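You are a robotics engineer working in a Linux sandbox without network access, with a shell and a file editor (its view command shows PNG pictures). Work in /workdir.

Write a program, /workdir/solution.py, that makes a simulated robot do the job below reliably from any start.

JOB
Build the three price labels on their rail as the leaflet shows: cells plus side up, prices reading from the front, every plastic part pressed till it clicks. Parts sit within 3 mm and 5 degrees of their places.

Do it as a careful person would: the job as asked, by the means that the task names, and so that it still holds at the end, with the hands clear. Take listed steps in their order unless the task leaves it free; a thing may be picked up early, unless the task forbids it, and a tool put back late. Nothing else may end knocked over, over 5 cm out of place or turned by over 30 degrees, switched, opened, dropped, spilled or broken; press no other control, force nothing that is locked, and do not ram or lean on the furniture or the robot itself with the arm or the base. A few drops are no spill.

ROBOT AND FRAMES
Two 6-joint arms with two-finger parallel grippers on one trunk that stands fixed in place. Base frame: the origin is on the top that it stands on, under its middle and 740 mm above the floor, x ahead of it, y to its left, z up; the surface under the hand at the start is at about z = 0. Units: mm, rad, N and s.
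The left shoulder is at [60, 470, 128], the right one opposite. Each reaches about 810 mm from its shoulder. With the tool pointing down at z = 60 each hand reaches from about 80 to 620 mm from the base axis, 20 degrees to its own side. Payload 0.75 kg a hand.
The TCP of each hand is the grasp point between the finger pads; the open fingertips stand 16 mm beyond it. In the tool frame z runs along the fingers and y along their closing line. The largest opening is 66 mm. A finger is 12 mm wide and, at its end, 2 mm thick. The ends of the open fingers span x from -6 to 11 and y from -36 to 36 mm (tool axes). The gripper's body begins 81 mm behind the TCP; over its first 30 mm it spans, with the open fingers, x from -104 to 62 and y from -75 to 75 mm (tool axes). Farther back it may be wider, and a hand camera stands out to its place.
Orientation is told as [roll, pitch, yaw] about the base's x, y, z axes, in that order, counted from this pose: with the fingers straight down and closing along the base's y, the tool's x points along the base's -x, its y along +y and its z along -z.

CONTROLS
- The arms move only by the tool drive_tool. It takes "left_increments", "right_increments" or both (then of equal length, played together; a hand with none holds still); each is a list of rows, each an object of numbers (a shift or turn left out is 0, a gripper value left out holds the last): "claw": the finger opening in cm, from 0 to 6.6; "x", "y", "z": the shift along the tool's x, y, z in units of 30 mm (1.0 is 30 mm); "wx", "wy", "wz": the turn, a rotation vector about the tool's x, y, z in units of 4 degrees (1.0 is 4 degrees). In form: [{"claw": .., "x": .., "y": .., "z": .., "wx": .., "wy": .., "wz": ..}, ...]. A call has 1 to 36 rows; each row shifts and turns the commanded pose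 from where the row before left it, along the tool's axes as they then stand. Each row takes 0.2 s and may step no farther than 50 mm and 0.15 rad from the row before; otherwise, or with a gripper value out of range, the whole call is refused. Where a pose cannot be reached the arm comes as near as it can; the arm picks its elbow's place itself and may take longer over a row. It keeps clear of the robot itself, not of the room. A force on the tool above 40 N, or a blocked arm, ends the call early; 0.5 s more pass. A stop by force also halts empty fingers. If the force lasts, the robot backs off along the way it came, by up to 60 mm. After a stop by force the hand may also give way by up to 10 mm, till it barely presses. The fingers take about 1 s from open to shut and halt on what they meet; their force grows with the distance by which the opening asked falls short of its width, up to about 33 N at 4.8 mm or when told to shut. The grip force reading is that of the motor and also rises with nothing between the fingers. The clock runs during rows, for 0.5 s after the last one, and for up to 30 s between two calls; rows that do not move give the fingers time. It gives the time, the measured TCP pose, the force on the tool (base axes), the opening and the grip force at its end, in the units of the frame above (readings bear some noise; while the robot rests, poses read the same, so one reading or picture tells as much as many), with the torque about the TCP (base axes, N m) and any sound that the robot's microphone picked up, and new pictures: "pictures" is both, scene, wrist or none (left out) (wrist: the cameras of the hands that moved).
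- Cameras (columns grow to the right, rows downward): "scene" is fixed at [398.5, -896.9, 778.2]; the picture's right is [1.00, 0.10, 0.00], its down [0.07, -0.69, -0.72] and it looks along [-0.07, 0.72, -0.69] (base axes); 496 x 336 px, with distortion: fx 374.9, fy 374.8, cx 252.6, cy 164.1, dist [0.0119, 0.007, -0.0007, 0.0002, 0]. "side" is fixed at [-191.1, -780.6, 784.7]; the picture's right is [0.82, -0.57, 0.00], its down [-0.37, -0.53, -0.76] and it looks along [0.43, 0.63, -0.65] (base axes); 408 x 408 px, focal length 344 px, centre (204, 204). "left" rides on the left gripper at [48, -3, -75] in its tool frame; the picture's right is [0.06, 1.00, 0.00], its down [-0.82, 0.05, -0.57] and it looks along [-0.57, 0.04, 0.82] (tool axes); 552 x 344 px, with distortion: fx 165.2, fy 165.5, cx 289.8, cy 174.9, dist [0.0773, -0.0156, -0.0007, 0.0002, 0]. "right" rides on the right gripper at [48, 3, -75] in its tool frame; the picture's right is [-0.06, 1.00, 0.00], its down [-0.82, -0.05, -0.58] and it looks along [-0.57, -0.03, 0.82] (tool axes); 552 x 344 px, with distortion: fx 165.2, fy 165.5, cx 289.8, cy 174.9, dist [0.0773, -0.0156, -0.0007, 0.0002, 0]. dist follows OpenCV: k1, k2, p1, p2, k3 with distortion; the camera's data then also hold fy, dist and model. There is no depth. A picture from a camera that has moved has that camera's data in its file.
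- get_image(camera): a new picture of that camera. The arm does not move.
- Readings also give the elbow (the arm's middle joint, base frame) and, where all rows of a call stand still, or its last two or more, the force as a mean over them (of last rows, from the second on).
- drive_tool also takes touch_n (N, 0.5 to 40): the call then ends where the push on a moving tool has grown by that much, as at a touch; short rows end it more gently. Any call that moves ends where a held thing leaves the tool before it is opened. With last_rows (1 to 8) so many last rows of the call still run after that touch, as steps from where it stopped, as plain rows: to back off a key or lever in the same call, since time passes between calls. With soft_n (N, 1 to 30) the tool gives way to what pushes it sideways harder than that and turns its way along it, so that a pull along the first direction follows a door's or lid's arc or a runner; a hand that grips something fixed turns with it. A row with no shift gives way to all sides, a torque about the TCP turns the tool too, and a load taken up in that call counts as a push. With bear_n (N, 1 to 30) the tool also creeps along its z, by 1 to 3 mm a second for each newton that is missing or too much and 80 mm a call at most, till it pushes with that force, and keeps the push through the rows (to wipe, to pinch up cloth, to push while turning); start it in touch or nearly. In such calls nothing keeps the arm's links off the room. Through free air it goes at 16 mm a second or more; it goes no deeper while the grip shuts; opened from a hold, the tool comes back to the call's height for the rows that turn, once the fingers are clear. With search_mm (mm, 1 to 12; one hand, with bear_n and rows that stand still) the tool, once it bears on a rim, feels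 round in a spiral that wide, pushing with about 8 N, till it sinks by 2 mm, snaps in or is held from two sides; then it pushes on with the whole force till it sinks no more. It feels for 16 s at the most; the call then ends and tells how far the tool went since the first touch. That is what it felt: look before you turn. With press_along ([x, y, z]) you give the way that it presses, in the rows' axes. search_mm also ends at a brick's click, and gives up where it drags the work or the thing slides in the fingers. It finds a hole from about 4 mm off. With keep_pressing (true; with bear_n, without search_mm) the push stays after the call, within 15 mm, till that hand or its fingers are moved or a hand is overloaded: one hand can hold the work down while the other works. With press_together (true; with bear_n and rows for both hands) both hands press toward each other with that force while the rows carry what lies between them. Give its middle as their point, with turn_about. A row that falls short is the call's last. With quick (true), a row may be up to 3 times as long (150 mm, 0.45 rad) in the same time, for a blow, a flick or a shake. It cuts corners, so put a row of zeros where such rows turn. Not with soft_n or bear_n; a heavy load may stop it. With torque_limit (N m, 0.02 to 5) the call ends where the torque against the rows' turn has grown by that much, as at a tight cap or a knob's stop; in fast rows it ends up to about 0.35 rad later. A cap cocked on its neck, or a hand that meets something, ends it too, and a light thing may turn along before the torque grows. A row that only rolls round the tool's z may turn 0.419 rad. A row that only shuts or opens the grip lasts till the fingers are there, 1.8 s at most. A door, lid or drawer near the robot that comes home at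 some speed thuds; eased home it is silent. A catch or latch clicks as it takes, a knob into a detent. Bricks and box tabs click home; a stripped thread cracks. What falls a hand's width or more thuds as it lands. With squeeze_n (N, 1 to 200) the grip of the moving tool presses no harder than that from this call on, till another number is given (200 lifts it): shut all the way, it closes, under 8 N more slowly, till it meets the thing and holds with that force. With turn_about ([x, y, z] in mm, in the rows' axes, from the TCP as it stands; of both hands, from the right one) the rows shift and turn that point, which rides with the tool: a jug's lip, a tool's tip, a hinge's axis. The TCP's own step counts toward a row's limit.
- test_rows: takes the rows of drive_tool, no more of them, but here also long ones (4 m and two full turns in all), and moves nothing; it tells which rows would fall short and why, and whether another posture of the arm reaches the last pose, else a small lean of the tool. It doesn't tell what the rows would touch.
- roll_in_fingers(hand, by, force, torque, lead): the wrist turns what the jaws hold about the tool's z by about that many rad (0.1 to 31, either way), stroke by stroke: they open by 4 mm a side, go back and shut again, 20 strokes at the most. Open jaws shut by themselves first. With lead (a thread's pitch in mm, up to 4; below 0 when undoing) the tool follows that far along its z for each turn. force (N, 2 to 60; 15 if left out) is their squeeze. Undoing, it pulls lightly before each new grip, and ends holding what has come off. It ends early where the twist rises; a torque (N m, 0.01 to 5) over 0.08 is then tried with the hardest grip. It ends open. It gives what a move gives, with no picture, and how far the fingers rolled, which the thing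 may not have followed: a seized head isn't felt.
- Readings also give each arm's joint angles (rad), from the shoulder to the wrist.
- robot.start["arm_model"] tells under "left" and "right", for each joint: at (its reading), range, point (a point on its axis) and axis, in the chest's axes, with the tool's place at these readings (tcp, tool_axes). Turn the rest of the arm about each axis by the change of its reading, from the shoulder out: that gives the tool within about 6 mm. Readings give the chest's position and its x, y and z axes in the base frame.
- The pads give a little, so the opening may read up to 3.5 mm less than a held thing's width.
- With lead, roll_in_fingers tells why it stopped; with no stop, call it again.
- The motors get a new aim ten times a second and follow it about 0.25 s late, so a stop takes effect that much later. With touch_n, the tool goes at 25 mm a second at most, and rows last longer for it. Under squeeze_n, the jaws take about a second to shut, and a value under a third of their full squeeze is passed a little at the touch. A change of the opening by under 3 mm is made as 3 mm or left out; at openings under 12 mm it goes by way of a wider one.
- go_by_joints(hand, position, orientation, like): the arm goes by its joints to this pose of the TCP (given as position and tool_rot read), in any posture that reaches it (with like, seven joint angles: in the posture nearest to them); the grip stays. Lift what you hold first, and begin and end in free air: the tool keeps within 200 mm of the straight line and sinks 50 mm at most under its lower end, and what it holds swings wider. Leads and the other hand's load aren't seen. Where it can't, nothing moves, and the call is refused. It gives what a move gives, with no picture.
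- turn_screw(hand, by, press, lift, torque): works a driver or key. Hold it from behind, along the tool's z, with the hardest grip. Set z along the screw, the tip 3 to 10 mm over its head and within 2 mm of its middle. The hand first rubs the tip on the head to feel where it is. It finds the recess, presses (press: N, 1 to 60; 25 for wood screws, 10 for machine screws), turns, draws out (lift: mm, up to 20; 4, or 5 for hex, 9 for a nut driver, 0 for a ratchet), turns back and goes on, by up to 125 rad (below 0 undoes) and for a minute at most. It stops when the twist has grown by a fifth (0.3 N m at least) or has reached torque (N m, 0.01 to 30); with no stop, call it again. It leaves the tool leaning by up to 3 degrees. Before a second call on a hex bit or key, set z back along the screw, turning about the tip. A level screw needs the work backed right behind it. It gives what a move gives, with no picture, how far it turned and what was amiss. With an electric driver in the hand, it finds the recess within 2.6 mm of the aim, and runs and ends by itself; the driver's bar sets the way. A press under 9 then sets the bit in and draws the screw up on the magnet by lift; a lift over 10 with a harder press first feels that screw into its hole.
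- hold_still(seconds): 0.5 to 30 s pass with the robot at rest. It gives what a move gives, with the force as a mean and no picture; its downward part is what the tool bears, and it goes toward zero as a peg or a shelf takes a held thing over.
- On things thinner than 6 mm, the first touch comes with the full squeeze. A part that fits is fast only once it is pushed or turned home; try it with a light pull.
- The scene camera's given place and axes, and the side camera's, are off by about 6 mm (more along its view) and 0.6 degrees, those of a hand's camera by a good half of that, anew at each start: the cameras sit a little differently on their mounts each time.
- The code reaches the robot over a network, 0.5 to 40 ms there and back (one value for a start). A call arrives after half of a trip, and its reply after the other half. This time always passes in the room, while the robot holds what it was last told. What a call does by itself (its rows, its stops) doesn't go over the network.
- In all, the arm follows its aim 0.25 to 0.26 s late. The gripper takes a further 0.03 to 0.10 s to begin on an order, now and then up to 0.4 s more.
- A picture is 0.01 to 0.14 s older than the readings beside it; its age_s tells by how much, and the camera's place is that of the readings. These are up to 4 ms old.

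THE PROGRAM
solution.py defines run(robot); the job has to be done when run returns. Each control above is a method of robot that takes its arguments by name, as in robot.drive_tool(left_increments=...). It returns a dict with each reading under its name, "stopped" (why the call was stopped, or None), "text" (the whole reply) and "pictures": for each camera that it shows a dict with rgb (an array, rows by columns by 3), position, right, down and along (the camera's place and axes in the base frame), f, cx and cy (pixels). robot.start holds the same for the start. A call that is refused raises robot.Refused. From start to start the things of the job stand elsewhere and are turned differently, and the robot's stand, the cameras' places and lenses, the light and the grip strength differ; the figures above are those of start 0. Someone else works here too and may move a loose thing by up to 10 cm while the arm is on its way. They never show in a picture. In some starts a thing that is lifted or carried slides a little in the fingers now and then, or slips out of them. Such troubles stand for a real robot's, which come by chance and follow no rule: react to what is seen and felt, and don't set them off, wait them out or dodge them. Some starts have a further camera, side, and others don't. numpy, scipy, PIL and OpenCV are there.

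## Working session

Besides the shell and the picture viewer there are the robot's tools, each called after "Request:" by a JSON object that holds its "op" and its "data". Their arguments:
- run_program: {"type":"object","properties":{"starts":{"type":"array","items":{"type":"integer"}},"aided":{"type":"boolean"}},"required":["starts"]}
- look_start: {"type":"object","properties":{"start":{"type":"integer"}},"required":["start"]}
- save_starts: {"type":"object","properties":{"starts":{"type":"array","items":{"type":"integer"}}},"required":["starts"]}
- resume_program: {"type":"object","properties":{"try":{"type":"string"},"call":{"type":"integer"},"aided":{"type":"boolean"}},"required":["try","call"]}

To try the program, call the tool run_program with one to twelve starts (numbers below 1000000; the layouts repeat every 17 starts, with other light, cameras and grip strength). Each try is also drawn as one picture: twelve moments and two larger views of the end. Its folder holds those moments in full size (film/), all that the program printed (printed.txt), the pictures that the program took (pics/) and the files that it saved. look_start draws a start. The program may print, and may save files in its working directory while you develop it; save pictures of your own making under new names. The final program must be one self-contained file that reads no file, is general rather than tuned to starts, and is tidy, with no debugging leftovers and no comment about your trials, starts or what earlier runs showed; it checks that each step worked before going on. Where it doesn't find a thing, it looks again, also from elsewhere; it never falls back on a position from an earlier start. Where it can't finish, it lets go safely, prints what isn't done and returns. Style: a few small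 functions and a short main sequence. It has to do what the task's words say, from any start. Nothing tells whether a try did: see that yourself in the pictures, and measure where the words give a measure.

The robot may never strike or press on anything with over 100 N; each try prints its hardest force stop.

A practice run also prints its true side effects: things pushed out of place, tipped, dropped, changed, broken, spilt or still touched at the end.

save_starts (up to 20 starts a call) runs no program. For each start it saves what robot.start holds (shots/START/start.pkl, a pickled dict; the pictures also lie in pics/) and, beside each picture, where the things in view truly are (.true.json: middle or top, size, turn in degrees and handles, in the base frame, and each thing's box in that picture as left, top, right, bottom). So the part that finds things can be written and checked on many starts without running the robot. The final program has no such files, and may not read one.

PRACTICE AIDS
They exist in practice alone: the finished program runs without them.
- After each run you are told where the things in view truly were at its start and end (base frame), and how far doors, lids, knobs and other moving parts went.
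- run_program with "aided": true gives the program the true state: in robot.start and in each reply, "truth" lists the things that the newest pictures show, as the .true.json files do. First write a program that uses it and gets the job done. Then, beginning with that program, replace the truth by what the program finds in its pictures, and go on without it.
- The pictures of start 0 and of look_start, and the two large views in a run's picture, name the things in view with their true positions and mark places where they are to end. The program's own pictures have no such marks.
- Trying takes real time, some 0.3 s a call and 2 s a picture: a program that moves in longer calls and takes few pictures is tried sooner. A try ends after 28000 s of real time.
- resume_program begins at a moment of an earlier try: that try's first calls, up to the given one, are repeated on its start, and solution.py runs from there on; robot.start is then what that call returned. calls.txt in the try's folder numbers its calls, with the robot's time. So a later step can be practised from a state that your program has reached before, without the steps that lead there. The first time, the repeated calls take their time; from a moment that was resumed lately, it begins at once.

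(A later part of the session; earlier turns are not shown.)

```bash
cd /workdir && cat dev/src/c_hand.py dev/src/d_bench.py
```

```text
# ---------------------------------------------------------------- the arms

TIPS = flat(4, 0, 16)
DOWN = frame([(-1, 0, 0), (0, 1, 0), (0, 0, -1)])
WRIST, REACH, ELBOW_BENT = np.array([[-4, 0, -216]]), 588, 0.35
SAG = np.array([(0, 3.2, -9.4, 0, 0, 0), (0, -0.0477, 0, 0, 0, 0)]) / 1e3
PLAY = np.array([(5.2, 2.5, 8, 1.5, 1.7, 4), (0, 0.021, 0, 0, 0, 0)]) / 1e3
LEARNING, STIFFNESS = np.array([0.1, 0.25, 0.2, 0.1, 0.15, 0.1]), np.array([43, 265, 227, 50, 40, 10]) * 1e3
LEVER, SIDEWAYS, BEARING = np.array([1, 1, 1, 200, 200, 200]), [0, 1, 5], 0.013


class Trouble(Exception):
    """A step did not work."""


class Hand:
    """An arm with its gripper and camera. Its model is corrected from every view of the rail."""

    def __init__(self, robot, side):
        self.robot, self.side, self.sign = robot, side, 1 if side == 'left' else -1
        model, chest = robot.start['arm_model'][side], robot.start['chest position']
        self.zero, self.limits, point, axis = (np.delete(model[k], 2, 0) for k in ('at', 'range', 'point', 'axis'))
        self.twists, self.limits[2, 0] = np.zeros((6, 4, 4)), ELBOW_BENT
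        for twist, p, a in zip(self.twists, point + chest, axis / norm(axis, axis=1)[:, None]):
            twist[:3] = np.c_[np.cross(np.eye(3), a), np.cross(p, a)]
        self.shoulder, self.home = point[1] + chest, frame(model['tool_axes'], np.add(model['tcp'], chest))
        self.errors, self.sightings, self.fix = np.zeros(13), [], np.eye(4)
        self.clicked, self.load, self.hold = False, None, None
        self.note(robot.start)
        self.aim, self.bias = self.q, np.zeros(6)
        pic = robot.start['pictures'][side]
        self.mount = inv(self.tool(self.q)) @ frame([pic['right'], pic['down'], pic['along']], pic['position'])
        self.rays, self.table = pixel_rays(pic), np.median(pic['rgb'][:100], (0, 1)) + 8

    def tcp(self, q):
        """The pose that the robot reads at these joint angles, in its base frame."""
        a = (q - self.zero)[..., None, None]
        turns = np.eye(4) + np.sin(a) * self.twists + (1 - np.cos(a)) * (self.twists @ self.twists)
        T = self.home
        for i in range(5, -1, -1):
            T = turns[..., i, :, :] @ T
        return T

    def base(self, errors=None):
        x, y, yaw = (self.errors if errors is None else errors)[:3]
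        return flat(x, y, 0, yaw)

    def tool(self, q, errors=None):
        """Where the fingertips truly are. The errors: the base's place, joint offsets, flex, camera turn."""
        e = self.errors if errors is None else errors
        load = np.sin(q[..., 1:2] + q[..., 2:3] * (0, 0, 1, 0, 0, 0)) * np.r_[0, e[8:10], 0, 0, 0]
        T = self.base(e) @ self.tcp(q + np.r_[0, e[3:8]] + load) @ TIPS @ pose(r=e[10:])
        return self.fix @ T if errors is None else T

    def jacobian(self, q, model):
        T = model(q[..., None, :] + np.eye(7, 6, -1) * 1e-5)
        return T[..., 0, :, :], np.swapaxes(gap(T[..., :1, :, :], T[..., 1:, :, :]), -1, -2) / 1e-5

    def solve(self, goal, q=None):
        """The joint angles for a pose, or a stack of them, and how far they miss it."""
        fresh = q is None
        if fresh:
            way = (inv(self.base()) @ goal)[..., :3, 3] - self.shoulder
            q = np.zeros(way.shape[:-1] + (6,)) + (0, 0.2, 1.4, 0, 1.5, 0)
            q[..., 0] = -self.sign * np.arctan2(way[..., 1], way[..., 0])
            q[..., 5] = gap(self.tool(q), goal)[..., 5] * np.sign(self.jacobian(self.q, self.tcp)[1][5, 5])
        for _ in range(25):
            T, J = self.jacobian(q, self.tool)
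            miss, J = gap(T, goal) * LEVER, J * LEVER[:, None]
            if abs(miss).max() < 0.02:
                break
            Jt = np.swapaxes(J, -1, -2)
            step = np.linalg.solve(Jt @ J + 30 * np.eye(6), Jt @ miss[..., None])[..., 0]
            q = q + step / np.maximum(1, abs(step).max(-1, keepdims=True) / 0.4)
            q[..., :5] = np.clip(q[..., :5], *self.limits[:5].T)
        if fresh:
            q[..., 5] = (q[..., 5] + np.pi) % (2 * np.pi) - np.pi
        return q, norm(miss, axis=-1)

    def note(self, reply):
        """Takes in a reply; the joint readings are coarse and are refined by the position reading."""
        self.reply, self.opening = reply, reply[self.side + '_grip_width']
        self.clicked |= any(sound in reply.get('heard', '') for sound in ('snap', 'click'))
        q = np.delete(reply[self.side + '_joint angles'], 2)
        T, J = self.jacobian(q, self.tcp)
        self.q = q + np.linalg.pinv(J[:3]) @ gap(T, pose(reply[self.side + '_position']))[:3]

    def calibrate_mount(self, views):
        """Places the camera against the fingertips, which all its pictures show."""
        view = View(self, dict(views[0].pic, rgb=np.percentile([v.rgb for v in views], 75, axis=0)))
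        view.place, view.clear = self.mount, np.ones_like(view.clear)
        tips = shape([], [line(*finger(self.opening, side)[i:i + 2], 1.5) for side in (-1, 1) for i in (0, 2, 3)])
        found = view.best_fit(tips, np.eye(4), (4, 4, 4, 1e-4, 1e-4, 1e-4), 8, (14, 10, 6, 3, 2))
        self.mount = inv(found.pose) @ self.mount
        return found.share > 0.7

    def calibrate(self, view, rail):
        """Learns from a fit of the rail, and makes the model true for this very place."""
        if not self.sightings:
            self.errors[:3] = gap(rail.pose, self.base())[[0, 1, 5]]
        true = inv(rail.pose) @ view.place @ inv(self.mount)
        nudge = np.eye(6) * 1e-5
        carry = gap(true, pose(nudge[:, :3], nudge[:, 3:]) @ true).T / 1e-5
        spread = carry @ inv(rail.info + np.eye(6) * 1e-3) @ carry.T + np.diag(0.4 / LEVER) ** 2
        self.sightings.append((view.q, true, inv(np.linalg.cholesky(spread))))
        q, tools, weights = map(np.array, zip(*self.sightings))
        usual = np.r_[1e3, 1e3, 10, 0.01, 0.01, 0.04, 0.04, 0.04, 0.008, 0.008, 0.005, 0.005, 0.005]
        self.errors = least_squares(
            lambda e: np.r_[(weights @ gap(tools, self.tool(q, e))[..., None]).ravel(), e / usual],
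            self.errors, method='lm', x_scale='jac').x
        self.fix = true @ inv(self.tool(view.q, self.errors))
        view.place = true @ self.mount

    def here(self):
        return self.tool(self.q)

    def look(self):
        return View(self, self.drive([self.aim], pictures='wrist')['pictures'][self.side])

    def lead(self, q, way=0):
        """The aim that keeps the joints at these angles, or moves them on, each its way.
        It is off by what weight and friction take, and these grow as the arm reaches out."""
        reach = norm(self.tcp(q)[..., :2, 3] - self.shoulder[:2], axis=-1, keepdims=True)
        return q + self.bias + SAG[0] + way * PLAY[0] + reach * (SAG[1] + way * PLAY[1])

    def reset_aim(self):
        """Sets the robot's aim outright, since rows only tell steps from it."""
        self.aim = self.lead(self.q)
        T = self.tcp(self.aim) @ DOWN
        angles = Rotation.from_matrix(T[:3, :3]).as_euler('xyz')
        with suppress(self.robot.Refused):
            self.note(self.robot.go_by_joints(hand=self.side, position=T[:3, 3].tolist(), orientation=angles.tolist(),
                                              like=self.reply[self.side + '_joint angles']))

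    def rows(self, aims):
        T = self.tcp(np.array([self.aim, *aims]))
        steps = gap(T[:-1], T[1:]) / np.repeat([30, np.radians(4)], 3)
        return [dict(zip(('x', 'y', 'z', 'wx', 'wy', 'wz'), step.tolist())) for step in steps]

    def can_follow(self, path):
        return 'short' not in self.robot.test_rows(**{self.side + '_increments': self.rows(self.lead(path))})['text']

    def has_room(self, path):
        """Whether the arm can go down at the end of a path with some room to spare on all sides."""
        around = self.in_reach(pose(lattice((-5, 5), (-5, 5), (55, 30, 3))) @ self.tool(path[-1]))
        return self.can_follow(np.vstack([path[1::2], self.solve(around, np.tile(path[-1], (12, 1)))[0]]))

    def drive(self, aims, claw=None, **options):
        """Plays joint aims as rows, and returns the reply."""
        for i in range(0, len(aims), 36):
            rows = [row if claw is None else dict(row, claw=claw) for row in self.rows(aims[i:i + 36])]
            try:
                self.note(self.robot.drive_tool(**{self.side + '_increments': rows}, **options))
                why = self.reply['stopped'] or 'out of reach' in self.reply['text'] and 'the arm fell short'
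            except self.robot.Refused as refusal:
                why = refusal
            if why:
                self.reset_aim()
                raise Trouble(why)
            self.aim = aims[i:i + 36][-1]
        return self.reply

    def grip(self, opening):
        self.drive([self.aim] * 7, min(opening, 66) / 10)

    def follow(self, path, stride=30):
        """Goes along joint angles, and learns from where it comes to rest."""
        path = np.array([self.q, *path])
        T = self.tcp(path)
        steps = gap(T[:-1], T[1:])
        cost = np.r_[0, np.cumsum(np.maximum(norm(steps[:, :3], axis=1) / stride, norm(steps[:, 3:], axis=1) / 0.1))]
        marks = np.linspace(0, cost[-1], 2 + int(cost[-1]))
        aims, way, last = [], np.zeros(6), self.q
        for q in np.array([np.interp(marks[1:], cost, angles) for angles in path.T]).T:
            moves = abs(q - last) > 8e-4
            way[moves] = np.sign(q - last)[moves]
            aims += [] if aims else [self.lead(last, way)]
            last = np.where(moves, q, last)
            aims.append(self.lead(last, way))
        self.drive(aims + [aims[-1], self.lead(last)])
        self.bias = np.clip(self.bias + LEARNING * (last - self.q) * (way != 0), -0.015, 0.015)

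    def straight(self, goal, stride=10):
        here = self.here()
        step = gap(here, goal) * np.linspace(0, 1, 9)[1:, None]
        self.follow(self.solve(here @ pose(step[:, :3], step[:, 3:]), np.tile(self.q, (8, 1)))[0], stride)

    def rise(self, height):
        self.straight(self.in_reach(above(self.here(), height)))

    def error(self, goal):
        """What is left to go and how each joint moves the tool, both in the rail's axes."""
        T, J = self.jacobian(self.q, self.tool)
        to_world = np.kron(np.eye(2), T[:3, :3])
        return to_world @ gap(T, goal), to_world @ J

    def settle(self, goal, within=0.8):
        """Hovers at a pose close by, or a little higher where the stretched arm is less sure of its height.
        The last bit is left to the wrist, whose joints stick least."""
        slack = np.interp(self.q[2], (0.6, 1.4), (4.5, 1.3))
        goal = above(goal, slack - 1)
        for _ in range(12):
            miss, J = self.error(goal)
            if norm(miss[:2]) > 2.5 or abs(miss[2]) > slack or norm(miss[3:5]) > 0.02:
                self.straight(goal)
            elif norm(miss[:2]) > within or abs(miss[5]) > 0.008:
                turn = np.r_[0, 0, 0, np.linalg.solve(J[SIDEWAYS, 3:], miss[SIDEWAYS])]
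                q = self.q + turn
                self.drive([self.lead(q, np.r_[0, 0, 0, 0, 0, 2]), self.lead(q, np.clip(turn / 0.003, -1, 1))])
            else:
                return
            if norm(self.reply[self.side + '_force']) > 17:
                break
        if norm(self.error(goal)[0][:3] / (3, 3, slack + 3)) > 1:
            raise Trouble('something is in the way')

    def lower(self, goal, within, patience):
        """Feels its way down: the shoulder bears lightly while the wrist steers. Returns the height left."""
        stalls = 0
        for _ in range(40):
            miss, J = self.error(goal)
            if -miss[2] < within or stalls > patience:
                break
            step = (1.5 if norm(miss[:2]) < 1 else 0.5) / -J[2, 1]
            moving = self.lead(self.q, 1)[1]
            aim = self.aim + np.r_[0, 0, 0, np.linalg.solve(J[SIDEWAYS, 3:], (miss - J[:, 1] * step)[SIDEWAYS]) / 2]
            aim[1] = np.clip(aim[1] + step, moving - 0.003, moving + BEARING)
            stalls = stalls + 1 if aim[1] == moving + BEARING else 0
            self.drive([aim] * 2)
        return -self.error(goal)[0][2]

    def slide(self, goal):
        """Pushes sideways toward a pose, softly, by the wrist, and eases the shoulder so that the work can slip."""
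        miss, J = self.error(goal)
        aim = self.aim + np.r_[0, 0, 0, np.linalg.solve(J[SIDEWAYS, 3:], miss[SIDEWAYS])]
        eased, bearing = (np.r_[aim[0], self.lead(self.q, way)[1], aim[2:]] for way in (-0.5, 1))
        self.drive([*np.linspace(self.aim, aim, 4)[1:], *np.linspace(aim, eased, 7)[1:], eased, bearing])

    def press(self, most):
        """Presses straight down, ever harder, till there is a click or this force."""
        start, give = self.aim, -self.error(self.here())[1][2] / STIFFNESS
        for force in range(3, most + 1, 3):
            if self.clicked or norm(self.reply[self.side + '_force']) > 34:
                break
            self.drive([start + give * force] * 3)
        return self.clicked

    def relax(self):
        self.drive(np.linspace(self.aim, self.lead(self.q), 5)[1:])

    def in_reach(self, T):
        """The poses drawn toward the shoulder as far as the arm's length demands."""
        arm = self.arm(T)
        most = np.sqrt(REACH ** 2 - arm[..., 2:] ** 2)
        return pose(arm * (1, 1, 0) * np.minimum(0, most / norm(arm[..., :2], axis=-1, keepdims=True) - 1)) @ T

    def arm(self, T):
        """The way from the shoulder to the wrist."""
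        return apply(T, WRIST)[..., 0, :] - apply(self.base(), self.shoulder[None])[0]

    def route(self, goal, height=0, bulge=0):
        """Poses that go up to a height, across in a bow and down to the goal, and joint angles close to them."""
        t = np.r_[np.zeros(3), np.linspace(0, 1, 24), np.ones(3)][:, None]
        q = self.q + t * (self.solve(goal)[0] - self.q)
        T = self.tool(q)
        spin = np.diff(np.unwrap(np.arctan2(T[:, 1, 1], T[:, 0, 1]))).sum()
        lean = gap(T[0], flat(yaw=-spin) @ goal)[3:]
        T[:, :3, :3] = (pose(r=t * (0, 0, spin)) @ T[0] @ pose(r=t * lean))[:, :3, :3]
        low = T[[0, -1], 2, 3]
        T[:, 2, 3] = np.interp(np.arange(30), (0, 3, 26, 29), (low[0], *np.maximum(low, height), low[1]))
        out = self.arm(T)[:, :2]
        T[:, :2, 3] += bulge * np.sin(np.pi * t) * out / norm(out, axis=1, keepdims=True)
        return np.array([*self.in_reach(T[:-1]), goal]), np.clip(q, *self.limits.T)


# ---------------------------------------------------------------- the table

SURVEY = np.array([(330, 450, 250, 0, -0.25, 0), (300, 450, 250, 0, 0.1, 0), (220, 450, 250, 0, 0.35, 0),
                   (150, 260, 200, 0, 0.1, 0), (190, 170, 250, -0.2, 0.25, 0), (260, 120, 250, -0.3, 0, 0),
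                   (360, 140, 250, -0.2, -0.3, 0)])
ROOM, VOXEL = (np.arange(-480, 481, 12), np.arange(-900, 901, 12), np.arange(0, 270, 22)), np.array([12, 12, 22])
BODY = np.vstack([lattice((-108, -25, 58), (-75, 0, 75), [-97]), lattice([0], (-55, 55), [-45]),
                  lattice((-45, 45), (-33, 33), [5])])
CORE = np.array([(0, -25, -77), (0, 25, -77), (-25, 0, -200)])
FOOTPRINT = lattice(range(-40, 41, 16), range(-50, 51, 20), [0])
LEANS, RESTS = np.arange(-3, 4) * 0.15, (0, 16)
WORLD = np.eye(4)


def grasp(kind, turn, lean):
    """The tool in a part's frame: closing across it, turned about the upright, leaning along it."""
    return flat(0, 0, kind.grip + 5 * abs(np.sin(lean)), np.pi / 2 + turn) @ DOWN @ pose(r=(0, lean, 0))


def sample(grid, points):
    return ndimage.map_coordinates(grid, np.moveaxis((points - lattice(*[r[:1] for r in ROOM])) / VOXEL, -1, 0),
                                   order=1, mode='nearest')


class Bench:
    """What is known of the table: where parts lie, what is built, and where there is free room."""

    def __init__(self, robot):
        self.hands = [Hand(robot, side) for side in ('left', 'right')]
        self.leads, self.built, self.surveys = {kind.name: [] for kind in KINDS}, [(WORLD, RAIL)], 0
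        self.free = np.zeros([len(r) for r in ROOM], bool)
        self.seen, self.clutter = self.free.copy(), self.free * 0.0
        self.active, self.close_view, self.tried = None, None, []

    # ---- looking

    def align(self, view, cover=()):
        """Corrects the arm's model by the rail and what is built on it, if the picture shows them well."""
        hand, work, fits = view.hand, assembly(self.built), []
        if hand.sightings:
            fits.append(view.best_fit(work, WORLD, (2, 2, 2, 0.008, 0.008, 0.008), 3, solids=cover))
        if not (fits and fits[0].share > 0.75):
            fits += [view.best_fit(work, T, (8, 8, 12, 0.05, 0.05, 0.02), 10, (12, 8, 5, 3, 2, 2), cover)
                     for T in view.rails()]
        rail = max(fits, key=lambda fit: fit.count, default=None)
        view.railfit = rail; view.work = work  # dbg
        if rail and rail.count > 120 and rail.share > 0.62:
            hand.calibrate(view, rail)
            view.aligned = True  # dbg

    def look(self, hand, cover=()):
        view = hand.look()
        self.align(view, cover)
        return view

    def map_room(self, views):
        """Room is free where the table was seen through it; clutter is what stands up from the rest."""
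        for view in views:
            self.free |= view.shows(view.masks['table'], WORLD, lattice(*ROOM)).reshape(self.free.shape)
            self.seen |= view.shows(view.clear, WORLD, lattice(*ROOM)).reshape(self.free.shape)
        solid = self.seen & ~self.free
        solid[np.ix_(abs(ROOM[0] + 5) < 60, abs(ROOM[1]) < 210)] = False
        for i in range(1, solid.shape[2]):
            solid[..., i] = ndimage.binary_dilation(solid[..., i - 1]) & ~self.free[..., i]
        solid[..., :2] = solid[..., 2:3]
        self.clutter = ndimage.gaussian_filter(solid * 1.0, (1.2, 1.2, 0.5))

    def loose(self, view, kind, heights, tilt=0.005, anyhow=False):
        """The parts in a picture that are not yet built in."""
        fits = anyhow and kind.colour in SLOTS and view.search(kind) or view.find(kind, heights, tilt)
        return [fit for fit in fits if min(norm(hand.arm(fit.pose @ DOWN)) for hand in self.hands) < REACH + 150
                and not any(solid is kind.shape and apart(T, fit.pose) < 15 for T, solid in self.built)]

    def note(self, kind, gone, found=()):
        """Puts the parts just found in place of what was known about their places and a former one."""
        self.leads[kind.name] = [*found, *(T for T in self.leads[kind.name]
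                                           if all(apart(T, U) > 22 for U in (gone, *found)))]

    def gather(self, views, wanted):
        """Notes the parts that were seen well, or several times."""
        for kind in KINDS:
            heights, anyhow = RESTS if kind is COIN_CELL else [0], kind is wanted and self.surveys > 1
            fits = [fit for view in views for fit in self.loose(view, kind, heights, anyhow=anyhow)]
            self.leads[kind.name] = leads = []
            for fit in sorted(fits, key=lambda fit: -fit.count * fit.share ** 3):
                support = sum(other.share - 0.5 for other in fits if apart(fit.pose, other.pose) < 20)
                if support > 0.27 and all(apart(fit.pose, T) > 25 for T in leads):
                    leads.append(fit.pose)

    def scan(self, hand):
        """Pictures of one side of the table, each time from other places."""
        views, rng = [], np.random.default_rng(self.surveys)
        for place in SURVEY:
            if self.surveys:
                place = place + rng.uniform(-1, 1, 6) * (40, 60, 20, 0.1, 0.1, 0.9) - (0, 0, 40, 0, 0, 0)
            place = place * (1, hand.sign, 1, hand.sign, 1, 1)
            with suppress(Trouble):
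                self.travel(hand, hand.base() @ pose(place[:3], place[3:]) @ DOWN, 240)
                views.append(hand.look())
        if views and not hand.sightings and hand.calibrate_mount(views):
            for view in views:
                view.interpret()
                self.align(view)
                hand.fix = WORLD
            for y, yaw in ((80, 0), (120, -1.5)) if hand.sightings else ():
                self.travel(hand, hand.in_reach(flat(-20, hand.sign * y, 100, hand.sign * yaw) @ DOWN), 100)
                views.append(self.look(hand))
        return views

    def survey(self, wanted):
        views = [view for hand in self.hands for view in self.scan(hand)]
        self.surveys += 1
        if not all(hand.sightings for hand in self.hands):
            raise Trouble('the rail was not found')
        for view in views:
            view.hand.fix = WORLD
            view.interpret()
        self.map_room(views)
        self.gather(views, wanted)
        print('SURVEY', {k: [np.round(T[:3, 3]).tolist() for T in v] for k, v in self.leads.items() if v})  # dbg
        checkpoint(self.hands[0].robot, self, 'survey%d' % self.surveys)  # dbg

    # ---- planning

    def danger(self, T):
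        body = apply(T, BODY)
        return sample(self.clutter, body).sum(-1) + 100 * (body[..., :9, 2].min(-1) < 8)

    def crowding(self, kind, part, T):
        """How much of the room that the fingertips need round a low part is taken, as last seen from close by."""
        if self.close_view is None or part[2, 3] > 9:
            return 0
        pads = lattice((-6, 0, 6), np.outer((-1, 1), kind.size[0] / 2 + np.array([4, 7, 10])).ravel(), [0])
        return self.close_view.share('things', T, pads)

    def strain(self, hand, T):
        """The cost of tool poses: the arm stretched, the wrist rolled far, the hand near the robot or a thing."""
        arm, core = hand.arm(T), apply(inv(hand.base()) @ T, CORE)[..., :2]
        reach = norm(arm + (0, 0, 15), axis=-1)
        square = (arm[..., 0] * T[..., 1, 1] - arm[..., 1] * T[..., 0, 1]) / norm(arm[..., :2], axis=-1)
        room = np.minimum(norm(core - hand.shoulder[:2], axis=-1) - 161, norm(core, axis=-1) - 90).min(-1)
        return (np.interp(reach, (150, 230, 530, 560, REACH, REACH + 1), (3, 0, 0, 1.5, 7, 100))
                + np.interp(square, (-0.97, -0.9, 1), (100, 0.6, 0))
                + np.interp(room, (-16, -15, 10, 25), (100, 25, 1.5, 0)) + self.danger(T))

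    def way(self, hand, goal, least=0):
        """The joint angles along the safest, lowest route that the arm can follow."""
        if self.active is not hand:
            self.park()
        routes = [(height / 25 + abs(bulge) / 50, *hand.route(goal, max(least, height), bulge))
                  for height in (60, 120, 200) for bulge in (0, -60, -130, 60)]
        for _, poses, q in sorted(routes, key=lambda route: route[0] + self.danger(route[1]).sum())[:6]:
            path, miss = hand.solve(poses, q)
            if miss.max() < 2 and hand.can_follow(path):
                return path

    def spots(self):
        """Free places on the table where a part can be set down."""
        x, y, yaw = lattice(range(-260, 200, 20), range(-300, 301, 25), np.arange(12) * np.pi / 6).T
        places = pose(np.c_[x, y, 0 * x], np.outer(yaw, (0, 0, 1)))
        taken = [apart(places, T) < 90 for leads in self.leads.values() for T in leads]
        return places[(sample(self.free * 1.0, apply(places, FOOTPRINT)).min(-1) > 0.9) & ~np.any(taken, 0)]

    def can_work(self, hand, goal):
        path = self.way(hand, goal)
        return path is not None and hand.has_room(path)

    def pick_cost(self, kind, T, hand, hold, k):
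        """The cost of taking a part with its k-th skew: off its middle, or askew. A cell can be taken any way round, unless it lies on a back."""
        shift, twist = abs(gap(WORLD, kind.skews[k])[[1, 5]])
        tool = T @ kind.skews[k] @ hold
        return (self.strain(hand, tool) + 15 * self.crowding(kind, T, tool)
                + shift / 9 + twist * (0.6 if kind is COIN_CELL and T[2, 3] < 22 else 16))

    def plan(self, kind, T, seat):
        """The hand, skew and hold for a part, and its seat, or else a spot from which the seat can be reached."""
        turns = np.arange(4) * np.pi / 2 if kind is END_CAP else (0, np.pi)
        grips = [(hand, turn, lean, grasp(kind, turn, lean)) for hand, turn, lean in product(self.hands, turns, LEANS)]
        seats = [seat @ flat(yaw=turn) for turn in kind.turns]
        places, ends = np.array([*seats, *self.spots()]), np.s_[:len(seats)]
        put = np.array([self.strain(hand, places @ hold) + 16 * lean ** 2 + 2 * abs(lean) for hand, _, lean, hold in grips])
        pick = np.array([[self.pick_cost(kind, T, hand, hold, k) + 2 * self.tried.count((i, k))
                          for k in range(len(kind.skews))] for i, (hand, *_, hold) in enumerate(grips)])
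        crosswise = np.array([abs(np.sin(turn)) > 0.5 for _, turn, *_ in grips])
        put[crosswise, ends] = 100
        onward = (put + put[:, ends].min(1, keepdims=True)).min(0) + 5 + apart(places, T) / 400
        onward[apart(places, T) < 40], onward[ends] = 100, 0
        total = pick[:, :, None] + (put + onward)[:, None]
        if kind is not COIN_CELL:
            total[:, 1:, ends] = 100
        for _ in range(40):
            i, k, j = np.unravel_index(total.argmin(), total.shape)
            hand, *_, hold = grips[i]
            if total[i, k, j] >= 100:
                break
            if not self.can_work(hand, T @ kind.skews[k] @ hold):
                total[i, k] = 100
            elif not self.can_work(hand, places[j] @ hold):
                total[i, :, apart(places, places[j]) < 30] = 100
            else:
                print('  plan', kind.name, hand.side, np.round(grips[i][1:3], 2), gap(WORLD, kind.skews[k])[[1, 5]], 'seat' if j < len(seats) else places[j][:2, 3], round(total[i, k, j], 1))  # dbg
                self.tried.append((i, k))
                return hand, kind.skews[k], hold, places[j]
        raise Trouble('it is out of reach')

    # ---- moving

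    def travel(self, hand, goal, least=0):
        hand.fix = WORLD
        hand.reset_aim()
        path = self.way(hand, goal, least)
        if path is None:
            raise Trouble('there is no clear way')
        self.active = hand
        hand.follow(path)

    def park(self):
        if self.active:
            with suppress(Trouble):
                self.travel(self.active, self.active.base() @ flat(250, self.active.sign * 470, 250) @ DOWN, 240)
        self.active = None
```

```bash
cd /workdir && cat dev/src/e_job.py
```

```text
# ---------------------------------------------------------------- the job

def nearest_turn(kind, T, like):
    """Of the poses that a part shows alike, the one most like the given one."""
    if kind is COIN_CELL:
        return flat(*T[:3, 3])
    return min((T @ flat(yaw=turn) for turn in kind.turns), key=lambda U: abs(gap(like, U)[5]))


def sight(bench, hand, kind, lead):
    """Sees a part where it was last seen, or else notes where such parts lie now."""
    view = bench.close_view = bench.look(hand)
    guess = level(lead)
    guess[2, 3] = min(RESTS + (lead[2, 3],), key=lambda z: max(abs(z - lead[2, 3]), 4))
    fit = view.track(kind.shape, [guess @ flat(y=shift) for shift in (0, -9, 9)], (3, 3, 0.6, 0.01, 0.01, 0.04))
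    if fit.share > 0.72 and view.looks_like(kind, fit.pose):
        found = [fit.pose]
    else:
        print('  untracked', fmt(lead, fit.pose), round(fit.share, 2), view.looks_like(kind, fit.pose))  # dbg
        found = [fit.pose for fit in bench.loose(view, kind, (*RESTS, 27), 0.1, True) if apart(fit.pose, lead) < 160]
    found = [nearest_turn(kind, T, lead) for T in found]
    bench.note(kind, lead, found)
    trace('sight', view, kind, found, lead, fit)  # dbg
    for T in found:
        if apart(T, lead) < 20 and norm(gap(lead, T)[3:]) < 0.2:
            return T
    raise Trouble('it is not as it was last seen')


def check_hold(bench, hand):
    """Sees how the part sits in the fingers now; it may have slid down. A cell has no room for that."""
    kind = hand.load
    view = bench.look(hand, [(hand.here() @ inv(hand.hold), kind.shape)])
    held = hand.here() @ inv(hand.hold)
    doubt = abs(np.array([(3, 0.4, 2 if kind.size[1] > 50 else 0.3), (0.01, 0.06, 0.01)]) @ hand.hold[:3, :3].T)
    drops = [0] if kind is COIN_CELL else (0, -2, 2, 4, 6, 8, 10)
    fit = view.track(kind.shape, [above(held, -drop) for drop in drops], doubt.ravel())
    trace('hold', view, hand.load, [fit.pose], held, fit)  # dbg
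    if hand.opening < 15 or fit.share < 0.5:
        raise Trouble('it is not held well')
    hand.hold = inv(fit.pose) @ hand.here()


def grab(hand, kind, T, hold):
    """Feels its way down round a part, neither too high nor too deep, grips it and lifts it."""
    hand.grip(kind.size[0] + 16)
    for _ in range(3):
        hand.settle(above(T @ hold, 6))
        left = hand.lower(T @ hold, 0.4, 0)
        if left > -1.2:
            break
    if left > 2.5 + 6 * norm(T[:2, 2]):
        hand.relax()
        raise Trouble('the fingers do not get down beside it')
    print('  down', _, fmt(T @ hold, hand.here()), hand.reply[hand.side + '_force'])  # dbg
    hand.grip(0)
    hand.clicked = False
    hand.load, hand.hold = kind, inv(T) @ hand.here() @ flat(y=gap(hand.here(), T @ hold)[1])
    hand.rise(40)


def take(bench, kind, seat):
    """Picks up a part. Returns the hand, and the place that the part is to go to."""
    if not bench.leads[kind.name]:
        bench.survey(kind)
    if not bench.leads[kind.name]:
        raise Trouble('it was not found')
    T = max(bench.leads[kind.name], key=lambda T: (apart(T, seat) < 50, T[1, 3]))
    bench.note(kind, T)
    hand, skew, hold, goal = bench.plan(kind, T, seat)
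    hold = skew @ hold
    crowding = bench.crowding(kind, T, T @ hold)
    bench.travel(hand, hand.in_reach(above(T @ hold, 60)))
    T = sight(bench, hand, kind, T)
    if bench.crowding(kind, T, T @ hold) > crowding + 0.2:
        raise Trouble('there is no room for the fingers')
    hand.straight(hand.in_reach(above(T @ hold, 24)))
    T = sight(bench, hand, kind, T)
    grab(hand, kind, T, hold)
    if kind is COIN_CELL:
        hand.hold = inv(skew) @ hand.hold
    bench.note(kind, T)
    check_hold(bench, hand)
    return hand, goal


def let_go(hand):
    hand.relax()
    hand.grip(66)
    hand.load = None
    hand.rise(45)


def set_down(bench, hand, spot):
    """Puts the held part down gently."""
    bench.travel(hand, hand.in_reach(above(spot @ hand.hold, 30)))
    hand.straight(above(spot @ hand.hold, 14))
    hand.lower(spot @ hand.hold, -12, 0)
    bench.note(hand.load, spot, [nearest_turn(hand.load, spot, spot)])
    let_go(hand)


def line_up(bench, hand, place):
    """Brings the held part right over a place."""
    check_hold(bench, hand)
    hand.settle(above(place @ hand.hold, 12))
    check_hold(bench, hand)
    hand.settle(above(place @ hand.hold, 11), 0.6)


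def lay_in(bench, hand, seat):
    """Puts a cell's low edge in its well, slides it to the wall and presses the high edge down."""
    entry = seat @ pose((0, -1.5 * hand.sign, 2), (-0.17 * hand.sign, 0, 0))
    line_up(bench, hand, entry)
    left = hand.lower(entry @ hand.hold, 1, 0)
    print('  lowered', round(left, 1), fmt(seat, hand.here() @ inv(hand.hold)), hand.reply[hand.side + '_force'])  # dbg
    if left > 2.4:
        return False
    for push in (7, 8, 9):
        hand.relax()
        hand.slide(flat(y=push * hand.sign) @ entry @ hand.hold)
        hand.press(12)
        print('  pressed', fmt(seat, hand.here() @ inv(hand.hold)), hand.reply[hand.side + '_force'])  # dbg
        across, along, height = gap(seat, hand.here() @ inv(hand.hold))[:3] * (1, hand.sign, 1)
        if along > 0.4:
            break
    return abs(across) < 2.5 and -0.8 < along < 3.3 and height < 3.8


def tamp(bench, hand, seat):
    """Presses a cell flat with the shut fingertips. One that lies on the well's wall is first drawn off it."""
    turned, pressed = frame(hand.hold[:3, :3].T), False
    hand.grip(0)
    for _ in range(9):
        view = bench.look(hand, [(seat, CELL)])
        fit = view.track(CELL, [seat], (2.5, 2.5, 0.8, 0.1, 0.1, 0.01))
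        trace('tamp', view, COIN_CELL, [fit.pose], seat, fit); truth(hand, COIN_CELL, seat)  # dbg
        off = gap(seat, fit.pose)[:2]
        if pressed and norm(off) < 0.9 or fit.share < 0.6:
            break
        top = seat @ flat(*off, COIN_CELL.size[2]) @ turned @ flat(np.clip(50 * turned[2, 0], -5, 5))
        with suppress(Trouble):
            hand.settle(above(top, 6 + min(norm(off), 3)))
            hand.lower(top, -3, 0)
            print('  touched', fmt(top, hand.here()), hand.reply[hand.side + '_force'])  # dbg
            if norm(off) > 0.9:
                hand.slide(flat(*-off * (1 + 4 / norm(off))) @ top)
                print('  drawn', fmt(top, hand.here()), hand.reply[hand.side + '_force'])  # dbg
            hand.press(12)
            print('  tamped', fmt(top, hand.here()), hand.reply[hand.side + '_force'])  # dbg
            pressed = norm(off) <= 0.9
        hand.relax()
        hand.rise(40)
    hand.grip(66)


def snap_on(bench, hand, seat):
    """Feels a plastic part onto its seat and presses it till it clicks."""
    line_up(bench, hand, seat)
    left = hand.lower(seat @ hand.hold, 2.8, 2)
    print('  lowered', round(left, 1), fmt(seat, hand.here() @ inv(hand.hold)), hand.reply[hand.side + '_force'])  # dbg
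    home = left < 4.5 and hand.press(42) or hand.clicked
    print('  pressed', home, fmt(seat, hand.here() @ inv(hand.hold)), hand.reply[hand.side + '_force'])  # dbg
    return home


def insert(bench, hand, seat):
    """Puts the held part in its seat, trying a little to each side if it catches, and lets go."""
    bench.travel(hand, hand.in_reach(above(seat @ hand.hold, 28)))
    for shift in 0, 0, 1.2, -1.2:
        home = False
        with suppress(Trouble):
            home = (lay_in if hand.load is COIN_CELL else snap_on)(bench, hand, flat(y=shift) @ seat)
        hand.relax()
        if home or hand.clicked or hand.opening < 15:
            return let_go(hand)
        hand.rise(25)
    raise Trouble('it does not go in')


def check_seat(bench, hand, kind, seat):
    """Sees that the part sits in its place; a plastic part must have clicked."""
    for _ in range(2 * (hand.clicked or kind is COIN_CELL)):
        view = bench.look(hand, [(seat, kind.shape)])
        fit = view.best_fit(kind.shape, seat, (1.5, 1.5, 0.7, 0.02, 0.02, 0.02), 3, (5, 3, 2, 2))
        trace('seat', view, kind, [fit.pose], seat, fit); truth(hand, kind, seat)  # dbg
        off = abs(gap(seat, fit.pose))
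        if fit.share > 0.5 and off[:3].max() < 2.3 and off[3:].max() < 0.07 and view.looks_like(kind, fit.pose):
            return
        hand.rise(15)
    bench.note(kind, seat, [seat])
    raise Trouble('it does not sit right')


def recover(bench):
    """Puts down what the hand still holds, or else notes where it was lost, and opens the hand."""
    hand = bench.active
    if hand and hand.load and hand.opening > 15 and not hand.clicked:
        spots = bench.spots()
        best = spots[np.argsort(bench.strain(hand, spots @ hand.hold) + apart(spots, hand.here()) / 100)[:60:6]]
        with suppress(Trouble, StopIteration):
            set_down(bench, hand, next(spot for spot in best if bench.can_work(hand, spot @ hand.hold)))
    with suppress(Trouble):
        if hand and hand.load:
            below = level(hand.here() @ inv(hand.hold))
            bench.leads[hand.load.name].append(above(below, -below[2, 3]))
            if hand.opening > 15:
                hand.lower(above(hand.here(), -60), 0, 0)
            let_go(hand)
        elif hand and hand.opening < 60:
            hand.rise(30)
            hand.grip(66)


def install(bench, kind, seat):
    """Brings a part to its seat, by way of the table if need be. Returns whether that worked."""
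    bench.tried = []
    for _ in range(12):
        try:
            hand, goal = take(bench, kind, seat)
            if apart(goal, seat) > 1:
                set_down(bench, hand, goal)
                continue
            insert(bench, hand, goal)
            if kind is COIN_CELL:
                tamp(bench, hand, goal)
            check_seat(bench, hand, kind, goal)
            bench.built.append((seat, kind.shape))
            return True
        except Trouble as why:
            print(f'{kind.name}: {why}')
            recover(bench)
    return False


def steps():
    backs = {colour: flat(0, y, BAR_TOP - BACK_CHANNEL) for colour, y in SLOTS.items()}
    return ([(BACKS[colour], T) for colour, T in backs.items()]
            + [(COIN_CELL, T @ flat(0, y, BACK_SEAT)) for T in backs.values() for y in (WELL_Y, -WELL_Y)]
            + [(DISPLAYS[colour], above(T, BACK_SEAT)) for colour, T in backs.items()]
            + [(END_CAP, flat(0, y, BAR_TOP)) for y in (POST_Y, -POST_Y)])


def run(robot):
    bench, todo = Bench(robot), steps()
    bench, todo = getattr(robot, 'bench', None) or bench, todo[getattr(robot, 'step', 0):]  # dbg
    for bench.active in bench.hands:
        if bench.surveys: break  # dbg
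        bench.park()
    while todo and install(bench, *todo[0]):
        todo.pop(0)
        checkpoint(robot, bench, 's%d' % (14 - len(todo)))  # dbg
    bench.park()
    for kind, seat in todo:
        print(f'Not done: {kind.name} at {seat[1, 3]:.0f} mm along the rail')
```

```bash
cd /workdir && for s in 36 29 0 1 4 20; do echo "== $s"; grep -E "^(DROP|RESULT|SURVEY|Not done|[a-z ]+: )" runs/040_start$s/out.txt | cut -c1-260 | head -50; done
```

```text
== 36
SURVEY {'blue back': [[-79.0, 362.0, -1.0]], 'pink back': [[33.0, 294.0, -1.0]], 'orange back': [[-158.0, 188.0, -2.0]], 'blue display': [[87.0, -188.0, 1.0]], 'pink display': [[-43.0, -345.0, 1.0]], 'orange display': [[190.0, -309.0, -1.0]], 'end cap': [[98.0
RESULT blue back True surveys 1
RESULT pink back True surveys 0
DROP orange back 18 [-19.  23.  58.] None
orange back: dropped on purpose
orange back: it is not as it was last seen
SURVEY {'blue display': [[88.0, -188.0, 1.0]], 'pink display': [[-44.0, -347.0, -2.0]], 'orange display': [[187.0, -307.0, 1.0]], 'end cap': [[98.0, 56.0, 1.0], [100.0, -65.0, 0.0]], 'cell': [[-100.0, -216.0, 17.0], [-111.0, -161.0, 17.0], [-122.0, -106.0, 17.
orange back: it was not found
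SURVEY {'orange back': [[123.0, -267.0, 33.0], [154.0, -251.0, 29.0], [-48.0, -621.0, 42.0]], 'blue display': [[89.0, -187.0, -1.0]], 'pink display': [[-44.0, -347.0, -0.0]], 'orange display': [[188.0, -308.0, 0.0]], 'end cap': [[98.0, 54.0, 1.0], [100.0, -67.
orange back: it is not as it was last seen
orange back: it is not as it was last seen
orange back: stopped in row 3 (right hand): the force on the tool passed its limit at 40 N (the readings are from after the stop); the commanded pose is now the measured one
orange back: no more surveys
orange back: no more surveys
orange back: no more surveys
orange back: no more surveys
orange back: no more surveys
orange back: no more surveys
RESULT orange back False surveys 2
Not done: orange back at -100 mm along the rail
Not done: cell at 116 mm along the rail
Not done: cell at 84 mm along the rail
Not done: cell at 16 mm along the rail
Not done: cell at -16 mm along the rail
Not done: cell at -84 mm along the rail
Not done: cell at -116 mm along the rail
Not done: blue display at 100 mm along the rail
Not done: pink display at 0 mm along the rail
Not done: orange display at -100 mm along the rail
Not done: end cap at 169 mm along the rail
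Not done: end cap at -169 mm along the rail
== 29
SURVEY {'blue back': [[106.0, 33.0, -1.0]], 'pink back': [[-45.0, 295.0, -1.0]], 'orange back': [[61.0, 393.0, -0.0]], 'blue display': [[125.0, -347.0, 0.0]], 'pink display': [[116.0, -240.0, 1.0]], 'orange display': [[129.0, -108.0, 1.0]], 'end cap': [[-57.0,
DROP blue back 24 [-6. 44. 58.] ([160.0, -62.0, 15.0], 166)
blue back: dropped on purpose
blue back: it is not as it was last seen
SURVEY {'pink back': [[-44.0, 295.0, -1.0]], 'orange back': [[62.0, 393.0, -1.0]], 'blue display': [[123.0, -347.0, 2.0]], 'pink display': [[116.0, -242.0, -0.0]], 'orange display': [[129.0, -107.0, 0.0]], 'end cap': [[-58.0, 402.0, 1.0], [-44.0, -400.0, 1.0]]
blue back: it was not found
blue back: no more surveys
blue back: no more surveys
blue back: no more surveys
blue back: no more surveys
blue back: no more surveys
blue back: no more surveys
blue back: no more surveys
blue back: no more surveys
blue back: no more surveys
RESULT blue back False surveys 2
Not done: blue back at 100 mm along the rail
Not done: pink back at 0 mm along the rail
Not done: orange back at -100 mm along the rail
Not done: cell at 116 mm along the rail
Not done: cell at 84 mm along the rail
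Not done: cell at 16 mm along the rail
Not done: cell at -16 mm along the rail
Not done: cell at -84 mm along the rail
Not done: cell at -116 mm along the rail
Not done: blue display at 100 mm along the rail
Not done: pink display at 0 mm along the rail
Not done: orange display at -100 mm along the rail
Not done: end cap at 169 mm along the rail
Not done: end cap at -169 mm along the rail
== 0
SURVEY {'blue back': [[-201.0, 213.0, 0.0]], 'pink back': [[123.0, 178.0, -2.0]], 'orange back': [[-71.0, 258.0, -1.0]], 'blue display': [[215.0, -348.0, 0.0]], 'pink display': [[132.0, -71.0, -2.0]], 'orange display': [[-37.0, -264.0, -1.0]], 'end cap': [[104
DROP blue back 20 [-73. 122.  58.] ([253.0, 25.0, 24.0], 19)
blue back: dropped on purpose
blue back: it is not as it was last seen
RESULT blue back True surveys 1
RESULT pink back True surveys 0
DROP orange back 25 [ -7. -80.  57.] ([300.0, -184.0, 28.0], 45)
orange back: dropped on purpose
orange back: it is not as it was last seen
orange back: it is not as it was last seen
orange back: it is not held well
orange back: it is not as it was last seen
orange back: it is not as it was last seen
SURVEY {'orange back': [[-29.0, -6.0, 23.0]], 'blue display': [[215.0, -350.0, -0.0]], 'pink display': [[133.0, -70.0, -1.0]], 'orange display': [[-37.0, -263.0, -1.0]], 'end cap': [[102.0, 328.0, 1.0], [106.0, -193.0, -0.0]], 'cell': [[-86.0, 129.0, 16.0], [-
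RESULT orange back True surveys 1
DROP cell 29 [  1. 119.  56.] ([335.0, 12.0, 33.0], 168)
cell: dropped on purpose
cell: it is not as it was last seen
cell: it does not go in
cell: it does not go in
cell: it does not go in
cell: it does not go in
cell: it does not go in
cell: it does not go in
cell: it does not go in
cell: it does not go in
cell: it does not go in
cell: it does not go in
RESULT cell False surveys 0
DROP cell 23 [-8. 99. 62.] ([334.0, 9.0, 33.0], 170)
cell: dropped on purpose
cell: it is not as it was last seen
RESULT cell True surveys 0
RESULT cell True surveys 0
DROP cell 24 [-15. -17.  60.] ([330.0, -94.0, 31.0], 0)
cell: dropped on purpose
cell: it is not as it was last seen
cell: there is no room for the fingers
RESULT cell True surveys 0
DROP cell 20 [ -35. -100.   59.] ([261.0, -208.0, 3.0], 0)
cell: dropped on purpose
cell: it is not as it was last seen
RESULT cell True surveys 0
SURVEY {'blue display': [[215.0, -349.0, 1.0]], 'pink display': [[132.0, -69.0, -2.0]], 'orange display': [[-39.0, -263.0, -1.0]], 'end cap': [[98.0, 338.0, 0.0], [105.0, -191.0, 0.0]], 'cell': [[2.0, 101.0, 16.0], [2.0, 31.0, 16.0]]}
cell: it is not as it was last seen
cell: it is not as it was last seen
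SURVEY {'blue display': [[216.0, -345.0, 0.0]], 'pink display': [[133.0, -69.0, -2.0]], 'orange display': [[-38.0, -263.0, -1.0]], 'end cap': [[98.0, 338.0, 0.0], [106.0, -193.0, 0.0]], 'cell': [[5.0, 123.0, 0.0]]}
cell: it is not as it was last seen
cell: no more surveys
cell: no more surveys
== 1
SURVEY {'blue back': [[105.0, 87.0, -0.0]], 'pink back': [[-74.0, 333.0, -0.0]], 'orange back': [[114.0, 321.0, 0.0]], 'blue display': [[-121.0, -259.0, -1.0]], 'pink display': [[213.0, -236.0, -0.0]], 'orange display': [[-18.0, -314.0, -0.0]], 'end cap': [[13
RESULT blue back True surveys 1
RESULT pink back True surveys 0
RESULT orange back True surveys 0
DROP cell 22 [-28. 122.  60.] ([243.0, 59.0, 3.0], 0)
cell: dropped on purpose
cell: it is not as it was last seen
RESULT cell True surveys 0
DROP cell 26 [-3. 83. 60.] ([337.0, 12.0, 35.0], 165)
cell: dropped on purpose
cell: it is not as it was last seen
cell: it does not go in
cell: stopped in row 4 (left hand): the held thing left the tool; the commanded pose is now the measured one
cell: it does not go in
cell: it does not go in
cell: it does not go in
RESULT cell True surveys 0
DROP cell 15 [-67. -12.  60.] ([261.0, -74.0, 3.0], 180)
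cell: dropped on purpose
cell: it is not as it was last seen
RESULT cell True surveys 0
DROP cell 25 [-15. -33.  59.] ([278.0, -75.0, 8.0], 180)
cell: dropped on purpose
cell: it is not as it was last seen
RESULT cell True surveys 0
SURVEY {'blue display': [[-122.0, -259.0, -1.0]], 'pink display': [[214.0, -234.0, -1.0]], 'orange display': [[-17.0, -315.0, -1.0]], 'end cap': [[133.0, 160.0, 1.0], [-79.0, -140.0, 1.0]], 'cell': [[12.0, 98.0, 16.0], [12.0, 133.0, 16.0], [13.0, -7.0, 16.0], 
cell: it is not as it was last seen
cell: it is not as it was last seen
cell: it is not as it was last seen
cell: it is not as it was last seen
SURVEY {'blue back': [[7.0, 115.0, 1.0]], 'blue display': [[-120.0, -258.0, -1.0]], 'pink display': [[213.0, -233.0, -0.0]], 'orange display': [[-18.0, -316.0, -0.0]], 'end cap': [[133.0, 161.0, 1.0], [-78.0, -137.0, 1.0]], 'cell': [[2.0, 33.0, 16.0]]}
cell: it is not as it was last seen
cell: no more surveys
cell: no more surveys
cell: no more surveys
cell: no more surveys
cell: no more surveys
cell: no more surveys
cell: no more surveys
RESULT cell False surveys 2
cell: no more surveys
cell: no more surveys
cell: no more surveys
cell: no more surveys
cell: no more surveys
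cell: no more surveys
cell: no more surveys
cell: no more surveys
cell: no more surveys
cell: no more surveys
== 4
SURVEY {'blue back': [[111.0, 304.0, -0.0]], 'pink back': [[-186.0, 289.0, -2.0]], 'orange back': [[120.0, 18.0, -2.0]], 'blue display': [[116.0, -111.0, 2.0]], 'pink display': [[-101.0, -283.0, -0.0]], 'orange display': [[9.0, -299.0, -1.0]], 'end cap': [[-57
RESULT blue back True surveys 1
pink back: the fingers do not get down beside it
DROP pink back 19 [-101.   82.   56.] ([224.0, 117.0, 18.0], 11)
pink back: dropped on purpose
pink back: it is not as it was last seen
pink back: there is no room for the fingers
pink back: stopped in row 8 (left hand): the held thing left the tool; the commanded pose is now the measured one
pink back: there is no room for the fingers
RESULT pink back True surveys 0
DROP orange back 18 [-21.  37.  56.] ([285.0, 95.0, 24.0], 45)
orange back: dropped on purpose
orange back: it is not as it was last seen
SURVEY {'orange back': [[-37.0, 53.0, 12.0]], 'blue display': [[117.0, -111.0, 0.0]], 'pink display': [[-101.0, -283.0, -1.0]], 'orange display': [[9.0, -299.0, 0.0]], 'end cap': [[-55.0, 320.0, 1.0], [265.0, -241.0, 1.0]], 'cell': [[-70.0, 142.0, 16.0], [-74.
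orange back: something is in the way
orange back: something is in the way
orange back: something is in the way
orange back: something is in the way
orange back: something is in the way
orange back: something is in the way
orange back: something is in the way
orange back: something is in the way
orange back: it is not as it was last seen
SURVEY {'pink back': [[13.0, 19.0, 1.0]], 'orange back': [[-33.0, 66.0, 14.0], [-11.0, -632.0, 27.0], [-21.0, -282.0, 43.0]], 'blue display': [[115.0, -112.0, 1.0]], 'pink display': [[-101.0, -284.0, -1.0]], 'orange display': [[10.0, -299.0, -1.0]], 'end cap':
orange back: it is not as it was last seen
RESULT orange back False surveys 2
Not done: orange back at -100 mm along the rail
Not done: cell at 116 mm along the rail
Not done: cell at 84 mm along the rail
Not done: cell at 16 mm along the rail
Not done: cell at -16 mm along the rail
Not done: cell at -84 mm along the rail
Not done: cell at -116 mm along the rail
Not done: blue display at 100 mm along the rail
Not done: pink display at 0 mm along the rail
Not done: orange display at -100 mm along the rail
Not done: end cap at 169 mm along the rail
Not done: end cap at -169 mm along the rail
== 20
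SURVEY {'blue back': [[92.0, 322.0, -0.0]], 'pink back': [[104.0, 81.0, -1.0]], 'orange back': [[-124.0, 358.0, 1.0]], 'blue display': [[125.0, -163.0, -2.0]], 'pink display': [[-211.0, -244.0, -0.0]], 'orange display': [[35.0, -386.0, -2.0]], 'end cap': [[139
RESULT blue back True surveys 1
DROP pink back 13 [  4. 149.  57.] ([319.0, 97.0, 24.0], 47)
pink back: dropped on purpose
pink back: it is not as it was last seen
SURVEY {'pink back': [[34.0, 155.0, 16.0], [2.0, 116.0, 32.0], [101.0, -135.0, 28.0]], 'orange back': [[-123.0, 358.0, -1.0]], 'blue display': [[139.0, -158.0, -2.0]], 'orange display': [[40.0, -384.0, -3.0]], 'end cap': [[139.0, 173.0, 0.0], [147.0, -328.0, -
RESULT pink back True surveys 1
DROP orange back 19 [-30.  -0.  58.] ([231.0, -54.0, 22.0], 38)
orange back: dropped on purpose
orange back: it is not as it was last seen
RESULT orange back True surveys 0
DROP cell 16 [-51.  99.  59.] ([202.0, 39.0, 3.0], 180)
cell: dropped on purpose
cell: it is not as it was last seen
RESULT cell True surveys 0
DROP cell 23 [-18.  70.  64.] ([271.0, 20.0, 33.0], 168)
cell: dropped on purpose
cell: it is not as it was last seen
cell: it does not go in
cell: it does not go in
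cell: it does not go in
cell: it does not go in
cell: it does not go in
cell: it does not go in
cell: it does not go in
cell: it does not go in
RESULT cell True surveys 0
DROP cell 24 [-14.   1.  60.] ([212.0, -100.0, 3.0], 180)
cell: dropped on purpose
cell: it is not as it was last seen
cell: it does not go in
cell: it does not go in
cell: it does not go in
cell: it does not go in
cell: it does not go in
cell: it does not go in
cell: it does not go in
cell: it does not go in
cell: it does not go in
cell: it does not go in
RESULT cell False surveys 0
cell: it does not go in
cell: it does not go in
cell: it does not go in
cell: it does not go in
cell: it does not go in
cell: it does not go in
cell: it does not go in
cell: it does not go in
cell: it does not go in
```

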